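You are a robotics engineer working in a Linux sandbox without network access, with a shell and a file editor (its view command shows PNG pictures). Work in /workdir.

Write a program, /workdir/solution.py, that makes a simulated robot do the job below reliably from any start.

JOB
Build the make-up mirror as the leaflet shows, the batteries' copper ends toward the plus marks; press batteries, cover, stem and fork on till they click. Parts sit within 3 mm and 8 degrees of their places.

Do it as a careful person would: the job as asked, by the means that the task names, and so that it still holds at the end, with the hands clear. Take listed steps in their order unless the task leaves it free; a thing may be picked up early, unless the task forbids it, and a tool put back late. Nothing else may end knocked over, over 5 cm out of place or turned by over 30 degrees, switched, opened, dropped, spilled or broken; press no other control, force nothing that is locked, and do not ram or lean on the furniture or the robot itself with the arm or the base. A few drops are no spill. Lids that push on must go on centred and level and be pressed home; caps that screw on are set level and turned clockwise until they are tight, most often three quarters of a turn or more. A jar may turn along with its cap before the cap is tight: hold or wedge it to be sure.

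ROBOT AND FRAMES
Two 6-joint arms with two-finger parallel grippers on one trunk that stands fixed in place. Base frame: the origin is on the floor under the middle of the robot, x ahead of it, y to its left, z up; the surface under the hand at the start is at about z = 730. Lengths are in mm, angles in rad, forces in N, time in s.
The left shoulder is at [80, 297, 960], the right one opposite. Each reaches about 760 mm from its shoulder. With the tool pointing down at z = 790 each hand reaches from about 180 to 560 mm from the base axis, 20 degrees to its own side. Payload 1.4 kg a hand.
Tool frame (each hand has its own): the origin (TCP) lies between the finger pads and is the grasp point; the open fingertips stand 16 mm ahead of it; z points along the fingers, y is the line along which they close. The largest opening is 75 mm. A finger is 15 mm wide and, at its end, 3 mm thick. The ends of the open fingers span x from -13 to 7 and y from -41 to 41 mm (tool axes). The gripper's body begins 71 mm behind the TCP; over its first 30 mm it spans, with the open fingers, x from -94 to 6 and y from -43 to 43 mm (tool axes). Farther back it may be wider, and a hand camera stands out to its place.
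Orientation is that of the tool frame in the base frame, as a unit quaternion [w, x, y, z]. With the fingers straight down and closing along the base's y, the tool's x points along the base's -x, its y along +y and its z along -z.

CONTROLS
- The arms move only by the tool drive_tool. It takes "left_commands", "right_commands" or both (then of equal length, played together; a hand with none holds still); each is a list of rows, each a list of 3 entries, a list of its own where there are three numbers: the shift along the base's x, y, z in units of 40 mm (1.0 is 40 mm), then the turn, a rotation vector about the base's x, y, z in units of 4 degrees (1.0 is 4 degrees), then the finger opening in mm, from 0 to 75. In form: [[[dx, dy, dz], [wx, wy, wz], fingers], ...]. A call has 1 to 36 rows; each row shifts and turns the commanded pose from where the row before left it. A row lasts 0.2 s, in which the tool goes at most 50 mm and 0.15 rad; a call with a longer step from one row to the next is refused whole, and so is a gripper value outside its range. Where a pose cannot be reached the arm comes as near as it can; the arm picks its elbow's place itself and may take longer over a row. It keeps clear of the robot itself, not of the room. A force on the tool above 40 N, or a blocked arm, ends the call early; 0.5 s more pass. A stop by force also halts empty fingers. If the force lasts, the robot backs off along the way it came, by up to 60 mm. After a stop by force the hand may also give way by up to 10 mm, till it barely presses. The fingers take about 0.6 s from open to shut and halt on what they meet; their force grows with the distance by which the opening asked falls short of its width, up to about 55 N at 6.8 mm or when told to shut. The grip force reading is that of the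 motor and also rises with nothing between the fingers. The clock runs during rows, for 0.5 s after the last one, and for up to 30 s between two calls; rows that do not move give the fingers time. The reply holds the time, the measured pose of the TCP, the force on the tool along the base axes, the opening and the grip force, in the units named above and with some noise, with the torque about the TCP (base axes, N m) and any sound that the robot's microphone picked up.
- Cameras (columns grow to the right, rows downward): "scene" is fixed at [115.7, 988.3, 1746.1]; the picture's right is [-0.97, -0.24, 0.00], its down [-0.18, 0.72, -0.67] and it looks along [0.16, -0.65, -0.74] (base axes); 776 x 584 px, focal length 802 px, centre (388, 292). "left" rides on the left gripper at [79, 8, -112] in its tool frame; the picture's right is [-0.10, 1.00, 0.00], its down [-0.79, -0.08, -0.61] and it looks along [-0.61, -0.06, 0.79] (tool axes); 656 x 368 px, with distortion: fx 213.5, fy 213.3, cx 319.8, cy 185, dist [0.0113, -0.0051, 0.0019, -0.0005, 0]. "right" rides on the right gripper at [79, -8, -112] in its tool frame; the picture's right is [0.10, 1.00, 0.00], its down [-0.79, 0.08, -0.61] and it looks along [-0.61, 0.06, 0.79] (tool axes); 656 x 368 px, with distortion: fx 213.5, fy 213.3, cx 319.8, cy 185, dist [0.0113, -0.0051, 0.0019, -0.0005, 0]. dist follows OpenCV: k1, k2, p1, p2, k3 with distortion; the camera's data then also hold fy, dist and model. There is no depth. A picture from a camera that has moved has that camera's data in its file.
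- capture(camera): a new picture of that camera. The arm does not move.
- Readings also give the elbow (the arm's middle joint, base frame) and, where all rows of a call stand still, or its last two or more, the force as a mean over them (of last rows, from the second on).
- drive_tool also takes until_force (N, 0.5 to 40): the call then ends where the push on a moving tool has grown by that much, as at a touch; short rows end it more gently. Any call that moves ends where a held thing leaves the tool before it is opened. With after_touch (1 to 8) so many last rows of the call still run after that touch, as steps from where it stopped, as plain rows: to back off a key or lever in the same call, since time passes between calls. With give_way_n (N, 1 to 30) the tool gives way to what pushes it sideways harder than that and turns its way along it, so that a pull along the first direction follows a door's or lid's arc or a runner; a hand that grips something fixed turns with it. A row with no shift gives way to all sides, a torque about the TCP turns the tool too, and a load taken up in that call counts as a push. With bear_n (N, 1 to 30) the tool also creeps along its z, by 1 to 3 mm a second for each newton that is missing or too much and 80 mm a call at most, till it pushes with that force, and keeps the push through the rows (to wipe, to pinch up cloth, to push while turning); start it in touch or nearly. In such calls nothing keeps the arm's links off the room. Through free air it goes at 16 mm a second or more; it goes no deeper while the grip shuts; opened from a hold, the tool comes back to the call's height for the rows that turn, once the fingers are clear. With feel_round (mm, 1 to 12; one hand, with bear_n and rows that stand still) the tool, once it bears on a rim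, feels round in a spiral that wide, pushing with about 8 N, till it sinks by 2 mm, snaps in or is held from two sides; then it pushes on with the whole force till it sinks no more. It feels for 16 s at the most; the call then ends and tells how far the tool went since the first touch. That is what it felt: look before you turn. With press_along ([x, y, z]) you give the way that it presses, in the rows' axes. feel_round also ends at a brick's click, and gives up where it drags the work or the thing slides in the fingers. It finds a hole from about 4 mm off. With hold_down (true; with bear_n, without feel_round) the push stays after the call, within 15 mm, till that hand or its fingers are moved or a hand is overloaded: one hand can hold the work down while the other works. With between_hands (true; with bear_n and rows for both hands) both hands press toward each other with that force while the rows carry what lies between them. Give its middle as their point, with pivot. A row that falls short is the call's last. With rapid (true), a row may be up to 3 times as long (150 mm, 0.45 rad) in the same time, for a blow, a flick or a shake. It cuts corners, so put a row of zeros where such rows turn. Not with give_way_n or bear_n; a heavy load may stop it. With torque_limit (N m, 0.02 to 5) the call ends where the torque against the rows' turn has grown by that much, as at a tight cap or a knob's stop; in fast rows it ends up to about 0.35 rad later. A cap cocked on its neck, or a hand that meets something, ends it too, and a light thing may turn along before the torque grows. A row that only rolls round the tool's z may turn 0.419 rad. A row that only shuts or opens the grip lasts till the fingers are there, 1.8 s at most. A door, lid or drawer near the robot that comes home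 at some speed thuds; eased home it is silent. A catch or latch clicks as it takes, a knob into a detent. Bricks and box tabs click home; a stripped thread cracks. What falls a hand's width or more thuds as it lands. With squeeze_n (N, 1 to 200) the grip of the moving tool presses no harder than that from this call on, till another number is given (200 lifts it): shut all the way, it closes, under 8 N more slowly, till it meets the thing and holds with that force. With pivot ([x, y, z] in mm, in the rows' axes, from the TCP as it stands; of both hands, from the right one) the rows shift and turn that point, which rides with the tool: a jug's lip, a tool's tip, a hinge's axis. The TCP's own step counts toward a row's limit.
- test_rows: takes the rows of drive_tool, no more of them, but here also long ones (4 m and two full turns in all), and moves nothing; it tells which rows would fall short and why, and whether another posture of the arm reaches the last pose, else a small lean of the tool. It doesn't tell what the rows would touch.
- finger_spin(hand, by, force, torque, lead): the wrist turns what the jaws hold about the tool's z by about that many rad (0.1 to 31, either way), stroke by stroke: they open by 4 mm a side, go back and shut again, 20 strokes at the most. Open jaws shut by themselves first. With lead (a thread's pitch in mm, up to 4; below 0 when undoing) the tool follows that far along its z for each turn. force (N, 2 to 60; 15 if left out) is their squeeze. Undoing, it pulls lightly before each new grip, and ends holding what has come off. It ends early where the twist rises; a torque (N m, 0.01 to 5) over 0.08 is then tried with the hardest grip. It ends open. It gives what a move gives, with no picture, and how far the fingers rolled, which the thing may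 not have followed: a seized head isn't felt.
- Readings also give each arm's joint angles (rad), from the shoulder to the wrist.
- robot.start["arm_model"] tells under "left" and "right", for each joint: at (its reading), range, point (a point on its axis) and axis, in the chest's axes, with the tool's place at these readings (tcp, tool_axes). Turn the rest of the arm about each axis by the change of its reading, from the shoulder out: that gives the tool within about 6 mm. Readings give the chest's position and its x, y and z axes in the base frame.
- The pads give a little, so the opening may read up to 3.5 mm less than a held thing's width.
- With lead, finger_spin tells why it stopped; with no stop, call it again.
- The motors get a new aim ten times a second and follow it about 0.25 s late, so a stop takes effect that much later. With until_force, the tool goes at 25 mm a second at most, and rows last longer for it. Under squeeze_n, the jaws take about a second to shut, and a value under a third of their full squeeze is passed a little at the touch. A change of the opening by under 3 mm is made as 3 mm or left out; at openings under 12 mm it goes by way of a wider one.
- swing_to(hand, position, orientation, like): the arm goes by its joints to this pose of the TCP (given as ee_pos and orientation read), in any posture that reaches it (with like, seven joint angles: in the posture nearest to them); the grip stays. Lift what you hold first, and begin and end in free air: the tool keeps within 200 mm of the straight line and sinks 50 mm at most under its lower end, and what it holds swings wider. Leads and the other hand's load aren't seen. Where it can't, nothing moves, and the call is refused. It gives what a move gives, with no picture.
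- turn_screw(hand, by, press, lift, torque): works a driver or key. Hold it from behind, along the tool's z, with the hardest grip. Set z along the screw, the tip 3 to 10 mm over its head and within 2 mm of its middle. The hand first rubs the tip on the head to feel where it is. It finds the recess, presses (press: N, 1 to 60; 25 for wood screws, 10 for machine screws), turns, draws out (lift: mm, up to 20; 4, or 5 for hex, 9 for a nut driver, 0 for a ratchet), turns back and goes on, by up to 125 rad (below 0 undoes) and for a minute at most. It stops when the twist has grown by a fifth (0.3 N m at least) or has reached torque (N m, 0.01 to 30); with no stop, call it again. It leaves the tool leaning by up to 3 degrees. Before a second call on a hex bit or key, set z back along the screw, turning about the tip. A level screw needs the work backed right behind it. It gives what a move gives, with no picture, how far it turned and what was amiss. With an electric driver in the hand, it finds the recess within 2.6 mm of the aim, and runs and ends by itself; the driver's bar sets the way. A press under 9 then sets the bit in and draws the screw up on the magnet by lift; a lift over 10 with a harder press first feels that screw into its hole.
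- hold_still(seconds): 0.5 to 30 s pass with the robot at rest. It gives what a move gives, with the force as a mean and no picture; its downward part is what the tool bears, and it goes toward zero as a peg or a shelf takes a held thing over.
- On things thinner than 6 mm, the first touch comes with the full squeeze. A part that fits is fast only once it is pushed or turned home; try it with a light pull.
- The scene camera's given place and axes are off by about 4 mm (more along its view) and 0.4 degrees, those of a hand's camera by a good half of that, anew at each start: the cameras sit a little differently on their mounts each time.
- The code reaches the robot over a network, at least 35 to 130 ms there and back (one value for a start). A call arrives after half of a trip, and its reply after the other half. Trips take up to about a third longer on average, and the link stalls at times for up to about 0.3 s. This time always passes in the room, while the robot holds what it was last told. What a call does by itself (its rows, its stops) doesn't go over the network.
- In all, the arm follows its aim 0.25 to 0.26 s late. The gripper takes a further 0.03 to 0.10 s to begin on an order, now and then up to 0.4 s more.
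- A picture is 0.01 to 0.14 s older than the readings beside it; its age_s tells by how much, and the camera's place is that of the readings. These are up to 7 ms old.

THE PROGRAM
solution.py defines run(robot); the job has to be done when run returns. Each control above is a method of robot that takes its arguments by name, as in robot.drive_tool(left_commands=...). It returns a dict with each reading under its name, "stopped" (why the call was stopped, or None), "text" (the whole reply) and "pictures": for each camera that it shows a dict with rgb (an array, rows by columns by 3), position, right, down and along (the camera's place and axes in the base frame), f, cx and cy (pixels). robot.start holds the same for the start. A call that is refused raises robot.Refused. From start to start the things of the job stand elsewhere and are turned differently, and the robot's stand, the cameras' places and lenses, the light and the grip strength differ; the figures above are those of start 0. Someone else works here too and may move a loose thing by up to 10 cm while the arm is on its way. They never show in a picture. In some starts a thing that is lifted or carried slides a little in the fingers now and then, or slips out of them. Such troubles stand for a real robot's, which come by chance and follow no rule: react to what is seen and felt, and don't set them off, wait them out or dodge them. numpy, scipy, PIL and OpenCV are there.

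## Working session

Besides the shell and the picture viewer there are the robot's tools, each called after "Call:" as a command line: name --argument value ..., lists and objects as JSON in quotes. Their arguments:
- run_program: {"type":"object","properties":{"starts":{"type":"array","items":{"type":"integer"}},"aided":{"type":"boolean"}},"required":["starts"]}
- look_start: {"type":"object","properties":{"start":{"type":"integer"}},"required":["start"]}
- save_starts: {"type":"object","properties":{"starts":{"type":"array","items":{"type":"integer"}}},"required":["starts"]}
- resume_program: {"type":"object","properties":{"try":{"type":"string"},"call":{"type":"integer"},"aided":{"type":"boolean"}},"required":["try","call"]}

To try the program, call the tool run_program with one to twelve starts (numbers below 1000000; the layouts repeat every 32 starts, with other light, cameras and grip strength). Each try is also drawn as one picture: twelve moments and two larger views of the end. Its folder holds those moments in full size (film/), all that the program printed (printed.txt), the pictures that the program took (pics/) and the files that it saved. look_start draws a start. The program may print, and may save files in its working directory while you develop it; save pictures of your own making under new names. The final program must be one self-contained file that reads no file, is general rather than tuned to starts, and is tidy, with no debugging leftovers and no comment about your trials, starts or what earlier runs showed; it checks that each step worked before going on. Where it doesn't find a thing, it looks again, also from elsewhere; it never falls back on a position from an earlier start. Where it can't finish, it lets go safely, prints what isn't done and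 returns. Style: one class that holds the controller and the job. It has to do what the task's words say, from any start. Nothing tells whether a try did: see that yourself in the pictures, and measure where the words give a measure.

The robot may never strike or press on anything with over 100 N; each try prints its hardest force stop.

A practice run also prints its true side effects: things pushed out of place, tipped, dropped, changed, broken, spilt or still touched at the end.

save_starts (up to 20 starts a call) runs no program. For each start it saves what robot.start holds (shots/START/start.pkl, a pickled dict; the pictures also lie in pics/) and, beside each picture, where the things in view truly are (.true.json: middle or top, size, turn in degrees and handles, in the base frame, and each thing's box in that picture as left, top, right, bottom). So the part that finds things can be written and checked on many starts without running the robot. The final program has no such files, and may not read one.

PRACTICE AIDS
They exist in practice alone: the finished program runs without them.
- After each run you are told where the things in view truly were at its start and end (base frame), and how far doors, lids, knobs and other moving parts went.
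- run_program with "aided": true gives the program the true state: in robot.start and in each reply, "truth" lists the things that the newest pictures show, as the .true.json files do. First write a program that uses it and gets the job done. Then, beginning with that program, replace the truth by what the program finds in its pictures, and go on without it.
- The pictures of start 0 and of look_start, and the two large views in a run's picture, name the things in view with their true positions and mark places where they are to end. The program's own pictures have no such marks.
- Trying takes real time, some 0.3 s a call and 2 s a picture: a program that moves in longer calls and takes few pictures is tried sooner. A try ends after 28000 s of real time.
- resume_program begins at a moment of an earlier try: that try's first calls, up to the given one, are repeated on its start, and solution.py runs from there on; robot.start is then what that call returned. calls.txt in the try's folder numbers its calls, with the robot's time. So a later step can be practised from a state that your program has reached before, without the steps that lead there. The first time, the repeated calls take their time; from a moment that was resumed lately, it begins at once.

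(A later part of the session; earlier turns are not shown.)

Call:
run_program --starts '[119,121,122,148]' --aided true

```text
start 119: the program ran to its end; ended at 543 s after 258 calls; force stops 0; side effects: none; picture: runs/042_start119/film.png
truly, at the start (base frame, mm): earring dish middle [387.0, -309.0, 752.0], turned -135.0 degrees; round mirror middle [469.0, -270.0, 799.0], turned -89.0 degrees; battery middle [370.0, 105.0, 747.0], turned -67.0 degrees; battery middle [532.0, 234.0, 744.0], turned -162.0 degrees; battery cover middle [264.0, 20.0, 752.0], turned 6.0 degrees; mirror stem middle [382.0, -233.0, 754.0], turned 99.0 degrees; mirror fork middle [408.0, 261.0, 749.0], turned 74.0 degrees; mirror base middle [399.0, -47.0, 758.0], turned -89.0 degrees; blue work board middle [379.0, -47.0, 766.0], turned -89.0 degrees
truly, at the end (base frame, mm): earring dish middle [400.0, -111.0, 774.0], turned 59.0 degrees; round mirror middle [399.0, -47.0, 934.0], turned -90.0 degrees; mirror stem middle [399.0, -47.0, 812.0], turned -89.0 degrees; mirror fork middle [399.0, -47.0, 896.0], turned 90.0 degrees
~+Pfirs +Pseco +Pcove +dish +Pstem +Pfork +mirr dish  real 1146 cpu 46

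start 121: the program ran to its end; ended at 707 s after 328 calls; force stops 0; side effects: none; picture: runs/042_start121/film.png
truly, at the start (base frame, mm): earring dish middle [319.0, -212.0, 748.0], turned 141.0 degrees; round mirror middle [564.0, -169.0, 799.0], turned -87.0 degrees; battery middle [343.0, 323.0, 747.0], turned -39.0 degrees; battery middle [644.0, 281.0, 737.0], turned -140.0 degrees; battery cover middle [302.0, 121.0, 750.0], turned -160.0 degrees; mirror stem middle [645.0, -119.0, 749.0], turned -1.0 degrees; mirror fork middle [612.0, 191.0, 749.0], turned -178.0 degrees; mirror base middle [487.0, 52.0, 758.0], turned -87.0 degrees; blue work board middle [467.0, 51.0, 766.0], turned -87.0 degrees
truly, at the end (base frame, mm): earring dish middle [490.0, -13.0, 774.0], turned -98.0 degrees; round mirror middle [488.0, 51.0, 934.0], turned -86.0 degrees; battery cover middle [484.0, 115.0, 774.0], turned 93.0 degrees; mirror stem middle [487.0, 52.0, 812.0], turned -86.0 degrees; mirror fork middle [487.0, 52.0, 896.0], turned 93.0 degrees
[50 first battery slipped out of the fingers]~+Pfirs +Pseco +Pcove +dish ~+Pstem +Pfork [267 mirror is not where it was]-+mirr dish  real 1430 cpu 61

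start 122: the program ran to its end; ended at 819 s after 391 calls; force stops 0; side effects: none; picture: runs/042_start122/film.png
truly, at the start (base frame, mm): earring dish middle [676.0, -139.0, 752.0], turned -86.0 degrees; round mirror middle [617.0, -115.0, 799.0], turned -88.0 degrees; battery middle [373.0, 380.0, 747.0], turned -30.0 degrees; battery middle [675.0, 315.0, 744.0], turned 164.0 degrees; battery cover middle [399.0, 118.0, 752.0], turned -88.0 degrees; mirror stem middle [390.0, -104.0, 750.0], turned 117.0 degrees; mirror fork middle [584.0, 359.0, 751.0], turned 96.0 degrees; mirror base middle [544.0, 107.0, 758.0], turned -88.0 degrees; blue work board middle [524.0, 107.0, 766.0], turned -88.0 degrees
truly, at the end (base frame, mm): earring dish middle [515.0, 34.0, 774.0], turned -77.0 degrees; round mirror middle [517.0, 99.0, 934.0], turned -92.0 degrees; battery cover middle [520.0, 162.0, 774.0], turned 88.0 degrees; mirror stem middle [517.0, 98.0, 812.0], turned 88.0 degrees; mirror fork middle [517.0, 98.0, 896.0], turned 88.0 degrees
~+Pfirs +Pseco [101 cover is not where it was]-+Pcove [151 dish was missed by the fingers]~+dish [215 stem slipped out of the fingers]+Pstem ~~+Pfork [346 right arm was held up]+mirr dish  real 1610 cpu 67

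start 148: the program ran to its end; ended at 1021 s after 461 calls; force stops 0; side effects: none; picture: runs/042_start148/film.png
truly, at the start (base frame, mm): earring dish middle [418.0, -321.0, 749.0], turned 60.0 degrees; round mirror middle [656.0, -228.0, 799.0], turned -86.0 degrees; battery middle [371.0, 247.0, 742.0], turned 32.0 degrees; battery middle [704.0, 161.0, 744.0], turned -166.0 degrees; battery cover middle [389.0, 69.0, 750.0], turned 164.0 degrees; mirror stem middle [687.0, -48.0, 754.0], turned 32.0 degrees; mirror fork middle [534.0, 236.0, 751.0], turned -51.0 degrees; blue work board middle [556.0, -9.0, 766.0], turned -86.0 degrees; mirror base middle [576.0, -8.0, 758.0], turned -86.0 degrees
truly, at the end (base frame, mm): earring dish middle [545.0, -86.0, 774.0], turned -46.0 degrees; round mirror middle [571.0, -240.0, 747.0], turned -150.0 degrees; battery cover middle [547.0, 41.0, 774.0], turned -91.0 degrees; mirror stem middle [545.0, -23.0, 812.0], turned -92.0 degrees; mirror fork middle [545.0, -23.0, 896.0], turned 88.0 degrees
Giving up: the base is not where it was; the mirror cannot be moved by either hand; the mirror was missed by the fingers.
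Not fitted: mirror.
+Pfirs ~+Pseco +Pcove +dish ~+Pstem +Pfork D[296 base is not where it was][314 mirror cannot be moved by either hand][331 mirror was missed by the fingers][346 mirror was missed by the fingers][359 mirror was missed by the fingers][375 mirror was missed by the fingers][389 mirror was missed by the fingers][403 mirror was missed by the fingers][416 mirror was missed by the fingers][430 mirror was missed by the fingers][444 mirror was missed by the fingers][459 mirror was missed by the fingers] real 1931 cpu 101
```

```bash
cd /workdir && ls && wc -l src/*.py
```

```text
__pycache__
build.sh
cache
chk.py
ck.py
dev.py
dv.py
ed
ex1.py
ld.py
main.py
mont.py
mv.py
near.py
o1.txt
o2.txt
old
pics
px.pkl
resume.txt
runs
s_job.py
shots
solution.py
src
start0
sv.py
t1.py
t10.py
t11.py
t12.py
t13.py
t2.py
t20.py
t21.py
t22.py
t3.py
t30.py
t31.py
t32.py
t33.py
t4.py
t40.py
t41.py
t42.py
t43.py
t44.py
t45.py
t46.py
t47.py
t48.py
t49.py
t5.py
t50.py
t51.py
t52.py
t53.py
t54.py
t55.py
t56.py
t57.py
t58.py
t59.py
t6.py
t60.py
t61.py
t62.py
t63.py
t64.py
t65.py
t66.py
t67.py
t68.py
t69.py
t7.py
t70.py
t71.py
t72.py
t73.py
t74.py
t75.py
t76.py
t77.py
t78.py
t79.py
t8.py
t9.py
tab.py
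top.py
tr.py
truth.pkl
v
zoom.py
   202 src/a_geo.py
   291 src/b_shapes.py
   365 src/c_vision.py
   375 src/d_motion.py
   233 src/e_look.py
   166 src/f_plan.py
   292 src/g_hand.py
    69 src/h_job.py
  1993 total
```

```bash
cd /workdir && cat src/g_hand.py src/h_job.py
```

```text
    # ------------------------------------------------------------ taking and letting go

    def grip(self, hand, opening, **options):
        self.send(hand, [], opening, rest=3, **options)

    def farthest(self, hand, poses):
        """The posture for the last of the tool poses that the arm can take with as much room as at the first."""
        q = backward(hand, poses)
        room = self.clearance(hand, q, alone=True)
        return q[max(np.flatnonzero((self.leeway(hand, q) > -0.04) & (room > min(room[0] - 1, 15))), default=0)]

    def grasp(self, name, move, squeeze):
        """Shuts the fingers on a part as planned; tells whether they did. If it lies otherwise than planned for, it is left."""
        hand, in_part = move.hand, inverse(self.where(name)) @ move.tool

        def tool(back=0.0):
            T = self.where(name) @ in_part
            return T @ shift(z=-back - self.sunk(name, T, np.array(move.opening)))

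        self.opening[hand] = move.opening
        self.failed_holds.append(move)
        self.travel(hand, self.farthest(hand, tool(steps(BACK, BACK + 20, 10))), move.opening)
        self.loosen(name, spread((1, 1, 0.2), (0.3, 0.3, 1)))
        for _ in range(2):
            if self.look(hand, name).shows[name] is False:
                self.failed_holds.pop()
                raise self.lose(name, 'is not where it was')
            if norm(untwist(inverse(move.tool) @ tool()) / spread(9, 11)) > 1:
                self.failed_holds.pop()
                return False
            if norm((tool(24) - self.tool(hand))[:3, 3]) > 7:
                self.glide(hand, tool(24))
        self.trim(hand, tool(24), tool(8), (3, np.clip((move.opening - move.hold['width']) / 5, 1.3, 2.2), 5))
        self.glide(hand, tool(), free=False)
        self.grip(hand, 0, squeeze_n=squeeze)
        return True

    def take(self, name, move):
        """Picks a part up as planned and checks that the fingers have it."""
        hand, kind, how = move.hand, PARTS[name], HANDLING[PARTS[name]]
        squeeze, spare = (LOOSE_GRIP, 14) if kind == 'mirror' else (how.squeeze, 2.5)
        if not self.grasp(name, move, squeeze):
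            return
        self.hold, self.taken_at = move.hold.copy(), self.tool(hand)
        if not max(self.hold['width'] - 4.5, 0.8) < self.gap(hand) < self.hold['width'] + spare:
            self.grip(hand, move.opening)
            raise self.lose(name, 'was missed by the fingers')
        off = untwist(inverse(self.tool(hand)) @ self.where(name) @ move.hold['pose']) * (1, 0, 1, 0, 1, 0)
        self.put(name, kind, self.tool(hand) @ twist(off) @ inverse(self.hold['pose']), spread((1, 0.4, 1), (1.5, 2.5, 1.5)), hand, self.tool(hand))
        self.trail[hand][-1], self.trail_doubt[hand][-1], self.trail_doubt[hand][:, -1] = how.weight, 0, 0
        self.trail_doubt[hand][-1, -1] = (0.4 * how.weight) ** 2
        if kind == 'mirror' and self.gap(hand) < self.hold['width'] + 0.8:
            self.grip(hand, 0, squeeze_n=how.squeeze)
        try:
            self.withdraw(hand, shift(z=how.frees + steps(0, 20, 5)) @ self.tool(hand))
        finally:
            if self.held(hand) == 'mirror':
                self.clear_rack(hand)
        self.look_at_held(name)

    def clear_rack(self, hand):
        """Checks that the mirror has come out of its rack. Fingers that took it aslant grip it firmly only then."""
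        self.loosen('mirror', spread((0, 0, 6), 0))
        self.look_at_held('mirror')
        if (self.where('mirror') - self.where('board') @ RACKED)[2, 3] < 14:
            self.glide(hand, self.taken_at, free=False)
            self.let_go('mirror', 'board', spread(2, 4), self.where('board') @ RACKED)
            raise Failure('the mirror sticks in its rack')
        self.grip(hand, 0, squeeze_n=HANDLING['mirror'].squeeze)

    def draw_board(self, swing):
        """Swings the board's end toward the robot by the mirror in its rack, bit by bit, watching how far its middle goes."""
        holds = pinches(shift(z=47) @ DOWN, 14, steps(-30, 30, 15), 6)
        pick = self.picks('right', 'mirror', self.where('mirror'), holds, (steps(-32, 32, 4), (0,)))
        if not len(pick.holds):
            raise Failure('the mirror is out of reach')
        hand, k, start = pick.hand, np.argmin(pick.holds['cost']), self.where('board')
        if not self.grasp('mirror', Record(hand=hand, hold=pick.holds[k], tool=pick.tools[k], opening=pick.openings[k]), 40):
            return
        on_board, self.board_drawn = inverse(start) @ self.tool(hand), True
        for ahead in steps(1, swing + 4, 1):
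            before = self.tool(hand)
            self.glide(hand, start @ swung(ahead) @ on_board, free=False)
            went = norm((self.tool(hand) - before)[:2, 3]) / norm((swung(1) @ RACK - RACK)[:2, 3])
            self.reckon_moved('board', swung(went))
            self.loosen('board', went * spread((2, 2, 0), (0, 0, 0.5)))
            self.look(hand)
            gone = untwist(inverse(start) @ self.where('board'))
            if gone[5] < -swing * DEG or norm(gone[:2]) > MOST_DRAWN:
                break
        self.send(hand, [self.order_for(hand, self.posture(hand), 0)])
        self.grip(hand, pick.openings[k])
        self.withdraw(hand, self.tool(hand) @ shift(z=-steps(25, BACK, 10)))
        self.loosen('board', spread((2, 2, 0), (0, 0, 0.5)))
        self.inspect('mirror')

    def withdraw(self, hand, poses):
        self.glide(hand, forward(hand, self.farthest(hand, poses)), 7.0, free=False)

    def lose(self, name, why):
        """Notes that a thing has to be looked for, and returns the failure that says why."""
        self.lost.add(name)
        return Failure('the %s %s' % (name, why))

    def check_grip(self, name):
        if self.gap(self.things[name].anchor) < max(self.hold['width'] - 6, 0.8):
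            self.put(name, PARTS[name], settled(self.floor(), PARTS[name], self.where(name)), spread(9, 9), 'board')
            raise self.lose(name, 'slipped out of the fingers')

    def look_at_held(self, name, *others):
        """Makes sure that a part is still in the hand and sees how it lies there, in a view that is returned."""
        hand = self.things[name].anchor
        self.check_grip(name)
        self.loosen(name, 0.12 * SLIDE, self.tool(hand))
        return self.look(hand, *others, name)

    def let_go(self, name, anchor, doubt, T):
        """Opens the fingers and draws them back from a part that is then taken to have the pose T."""
        hand, kind = self.things[name].anchor, PARTS[name]
        self.put(name, kind, T, doubt, anchor)
        self.grip(hand, min(self.gap(hand) + HANDLING[kind].leave + 1, 75))
        self.withdraw(hand, self.tool(hand) @ shift(z=-steps(25, BACK, 10)))

    def holding_at(self, name, T):
        """The tool's pose at which the held part has the pose T."""
        return T @ inverse(self.on_anchor(name))

    def set_down(self, name, spot):
        """Lays the held part on the board."""
        hand, over = self.things[name].anchor, max(HOVER, HANDLING[PARTS[name]].frees + 4)
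        self.travel(hand, self.farthest(hand, self.holding_at(name, shift(z=over + steps(0, 20, 10)) @ spot)))
        self.look_at_held(name)
        self.glide(hand, self.holding_at(name, shift(z=over) @ spot))
        self.glide(hand, self.holding_at(name, shift(z=-3) @ spot), 3.0, free=False)
        if name == 'mirror':
            self.jiggle(name, 4)
        T = self.where(name)
        self.let_go(name, 'board', spread((2, 2, 1), 3), T if name == 'mirror' else settled(self.floor(), PARTS[name], T))
        if not self.look(hand, name).shows[name]:
            self.lost.add(name)

    # ------------------------------------------------------------ fitting

    def seat_near(self, name):
        """Of the poses in which a part sits right, that which is turned least from how it is."""
        seats = self.seats(name)
        return seats[np.argmin(norm(untwist(inverse(seats) @ self.where(name))[:, 3:]))]

    def offset(self, name):
        """How far a part is from its seat, along and about the seat's axes."""
        on, place = self.seat_of[name]
        frame = self.where(on) @ place
        return untwist(inverse(frame) @ self.where(name) @ inverse(self.seat_near(name)) @ frame)

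    def over_seat(self, name, height, aside=(0, 0)):
        """The tool's pose at which the held part is so high over its seat."""
        return self.holding_at(name, shift(*aside, height) @ self.seat_near(name))

    def support(self, name):
        """The parts on which a part's seat rests, from the lowest up."""
        on = self.seat_of[name][0]
        return (*self.support(on), on) if on in PARTS else ()

    def second_eye(self, name):
        """Brings the free hand's camera to where it shows the held part and its seat from the side; tells whether it could."""
        hand, kind = self.things[name].anchor, PARTS[name]
        points = np.vstack([surface_balls(kind, T)[:, :3] for T in (self.seat_near(name), self.where(name))])
        points = points[norm(points - self.seat_near(name)[:3, 3]) < (80 if kind == 'mirror' else 50)]
        eye = (self.tool(hand) @ self.eye(hand))[:3, 3]
        return self.watch(other_hand(hand), name, points[::1 + len(points) // 30], 150, 300, 15 * DEG, 60 * DEG, [eye])

    def jiggle(self, name, force):
        """Bears on the held part lightly, with half that force circling sideways, so that it slips down the bevels of its seat."""
        hand = self.things[name].anchor
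        q, around = self.posture(hand), self.random.uniform(0, 2 * PI) + np.arange(10) * PI / 4
        J = jacobian(hand, q, self.where(name)[:3, 3])[:3]
        torques = np.c_[np.r_[np.cos(around), 0] / 2, np.r_[np.sin(around), 0] / 2, -np.ones(11)] @ J
        self.send(hand, [self.order_for(hand, q, np.tanh(9 * t / (norm(J.T) + 20))) + force * t / STIFFNESS for t in torques])

    def peck(self, name, aside):
        """Lowers the held part gently toward its seat; tells whether it went in. If not, it is lifted again."""
        hand, how = self.things[name].anchor, HANDLING[PARTS[name]]
        self.glide(hand, self.over_seat(name, how.rim + 6, aside), 4.0)
        self.trim(hand, self.over_seat(name, how.rim + 6, aside), shift(z=how.rim) @ self.seat_near(name), (1.2, 1.2, 5))
        self.glide(hand, self.over_seat(name, how.caught - 3, aside), 4.0, free=False)
        for force, below in ((2.5, how.rim + 5), (3, how.rim + 1), (5, how.rim - 2.5)):
            if how.caught < self.offset(name)[2] < below and norm(self.offset(name)[:2]) < 4:
                self.jiggle(name, force)
        if self.offset(name)[2] < how.caught and norm(self.offset(name)[:2]) < 4:
            self.glide(hand, self.over_seat(name, -3), 4.0, free=False)
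            if self.offset(name)[2] > how.rests:
                self.jiggle(name, 4)
            if self.offset(name)[2] < how.rests + 1.5:
                return True
        self.glide(hand, self.over_seat(name, how.rim + HOVER), free=False)
        return False

    def insert(self, name, goal):
        """Brings the held part into its seat, as far as it goes without force; tells whether it went in."""
        hand, how = self.things[name].anchor, HANDLING[PARTS[name]]
        support, watched = self.support(name), False
        self.travel(hand, self.farthest(hand, self.holding_at(name, shift(z=how.rim + HOVER + steps(0, 20, 10)) @ goal)))
        for attempt in range(6):
            self.loosen('base', spread((0.4, 0.4, 0), (0, 0, 0.2)))
            views = [self.look_at_held(name, *support)]
            if attempt == 0:
                self.glide(hand, self.over_seat(name, how.rim + HOVER))
                views.append(self.look(hand, *support, name))
            unsure = attempt > 0 or name in ('stem', 'fork', 'mirror') or not (views[-1].shows['base'] and views[-1].shows[name])
            if unsure and (not watched or attempt == 3):
                watched = self.second_eye(name) or watched
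            if watched:
                views.append(self.look(other_hand(hand), *support, name))
            if not any(view.shows['base'] for view in views):
                raise self.lose('base', 'is not where it was')
            if self.peck(name, self.random.normal(size=2) * 0.3 * attempt):
                return True
        return False

    def press(self, hand, point, most):
        """Presses down at a point, harder step by step, until it clicks, the point slips or the force is the most allowed.
        The arm is so soft that it has to be told to go far beyond the point."""
        local = carry(inverse(self.tool(hand)), point[None])
        goals = self.order[hand] + np.outer([f for f in PRESSES if f <= most], self.leaning(hand, self.posture(hand), point))
        for goal in goals:
            room = self.clearance(hand, self.posture(hand, goal)[None], hand_balls(hand, 0), {}, give=500)[0]
            if self.heard_click or room < -10 or (goal < LOWEST - SLACK).any() or (goal > HIGHEST + SLACK).any():
                break
            if not self.send(hand, [goal], rest=2) or norm(carry(self.tool(hand), local)[0, :2] - point[:2]) > 6:
                break
        self.send(hand, [self.order_for(hand, self.posture(hand), 0)])

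    def push_home(self, name):
        """Presses a part that lies in its seat with the shut fingertips."""
        def over(height, tool):
            return shift(*self.where(name)[:3, 3]) @ shift(z=HANDLING[PARTS[name]].top + height) @ tool

        way, lean, spin = grid(steps(0, 330, 30), steps(0, 50, 5), steps(0, 345, 15))
        tools = turn(2, way * DEG) @ turn(1, lean * DEG) @ turn(2, spin * DEG) @ DOWN @ shift(-2, 0, -16)
        options = []
        for hand in HANDS:
            costs = 0.02 * lean + self.random.uniform(0, 1, len(lean)) * (self.finishing_tries - 1)
            costs, j = self.cheapest(hand, over(7, tools)[None], np.zeros((1, len(tools))), costs[None], HOVER, self.scenery())
            options.append((costs[0], hand, tools[j[0]]))
        cost, hand, tool = min(options, key=lambda option: option[0])
        if np.isinf(cost):
            raise Failure('no hand can press the %s' % name)
        if self.clearance(hand, backward(hand, over(steps(-60, 20, 20), tool)), scenery={}, give=500).min() < 20:
            self.park(other_hand(hand))
        self.travel(hand, self.farthest(hand, over(HOVER + steps(0, 20, 10), tool)), 0)
        self.look(hand, *self.support(name), name)
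        self.glide(hand, over(7, tool))
        self.trim(hand, over(7, tool), over(7, np.eye(4)), (1.5, 1.5, 5))
        self.glide(hand, over(-3, tool), 3.0, free=False)
        self.press(hand, carry(self.tool(hand), np.array([[2, 0, 16]]))[0], PRESSES[-1])
        self.glide(hand, over(HOVER, tool), free=False)
        self.withdraw(hand, self.tool(hand) @ shift(z=-steps(10, 30, 10)))

    def seat(self, name, goal):
        """Puts the held part into its seat and presses on it as hard as the hold bears. If it won't go in, it is put back."""
        hand, how = self.things[name].anchor, HANDLING[PARTS[name]]
        self.heard_click, self.finishing_tries = False, 0
        if not self.insert(name, goal):
            self.put_back(name)
            raise Failure('the %s does not go into its seat' % name)
        self.press(hand, self.where(name)[:3, 3], how.bears)
        self.let_go(name, self.seat_of[name][0], spread(1, 1.5), self.where(name))
        self.look(hand, *self.support(name), name)

    def put_back(self, name):
        self.set_down(name, self.taken_at @ self.on_anchor(name))

    def sits_within(self, name, place, angle):
        return (np.abs(self.offset(name)) < spread(place, angle)).all()

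    def finish(self, name):
        """Presses a part that lies in its seat until it has clicked or, if it is not one that clicks, checks how it sits."""
        kind = PARTS[name]
        self.finishing_tries += 1
        if HANDLING[kind].top:
            if not self.heard_click:
                self.push_home(name)
            if self.heard_click:
                on, place = self.seat_of[name]
                self.put(name, kind, self.where(on) @ place, spread(0.4, 0.7), on, self.where(on) @ place)
                return self.done.add(name)
        if not self.inspect(name, *self.support(name)):
            raise self.lose(name, 'is not where it was left')
        if HANDLING[kind].top or not self.sits_within(name, (3, 3, 2.5), (7.8, 2, 2) if kind == 'mirror' else (3, 3, 180)):
            raise Failure('the %s is not home' % name)
        self.done.add(name)

    # ------------------------------------------------------------ the job

    def back_off(self):
        """Takes each hand that is close to something away from it."""
        for hand in HANDS:
            if self.clearance(hand, self.posture(hand)[None], alone=True)[0] < 12:
                away, T = steps(0, BACK, 15), self.tool(hand)
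                with suppress(Failure):
                    self.withdraw(hand, shift(z=away) @ T if self.held(hand) else T @ shift(z=-away))

    def advance(self, name):
        """Takes the next step toward having a part in its seat."""
        in_hand = name in map(self.held, HANDS)
        if in_hand:
            self.check_grip(name)
        for lost in ('base', name):
            if lost in self.lost:
                return self.find(lost)
        if not in_hand and (self.heard_click or self.finishing_tries < 3 and self.sits_within(name, (4, 4, 8), 12)):
            return self.finish(name)
        move = self.plan_move(name)
        in_rack = not in_hand and norm((self.where(name) - self.where('board') @ RACKED)[:3, 3]) < 8
        if in_rack and move.cost > 3.5 and not self.board_drawn:
            swing = self.best_swing(move.cost)
            if swing:
                return self.draw_board(swing)
        if np.isinf(move.cost):
            if in_hand:
                self.put_back(name)
            raise self.lose(name, 'cannot be moved by either hand')
        if not in_hand:
            self.take(name, move)
        elif move.seated:
            self.seat(name, move.goal)
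        else:
            self.set_down(name, move.goal)

    def install(self, name):
        """Gets a part into its seat, trying anew after each trouble."""
        self.failed_holds, self.heard_click, self.finishing_tries, troubles = [], False, 0, []
        for _ in range(60):
            try:
                self.advance(name)
            except Failure as trouble:
                troubles.append(str(trouble))
                self.back_off()
            if name in self.done:
                return
            if len(troubles) > 11 or sum('not found' in trouble for trouble in troubles) > 2:
                break
        raise Failure('; '.join(dict.fromkeys(troubles)))

    def build(self):
        try:
            self.take_stock(self.survey())
            for name in PARTS:
                self.install(name)
            self.done.remove('dish')
            self.install('dish')
        except Exception as trouble:
            print('Giving up: %s.' % trouble)
        for hand in HANDS:
            with suppress(Failure, self.robot.Refused):
                if self.held(hand):
                    self.put_back(self.held(hand))
                self.park(hand)
        if PARTS.keys() - self.done:
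            print('Not fitted: %s.' % ', '.join(name for name in PARTS if name not in self.done))
```

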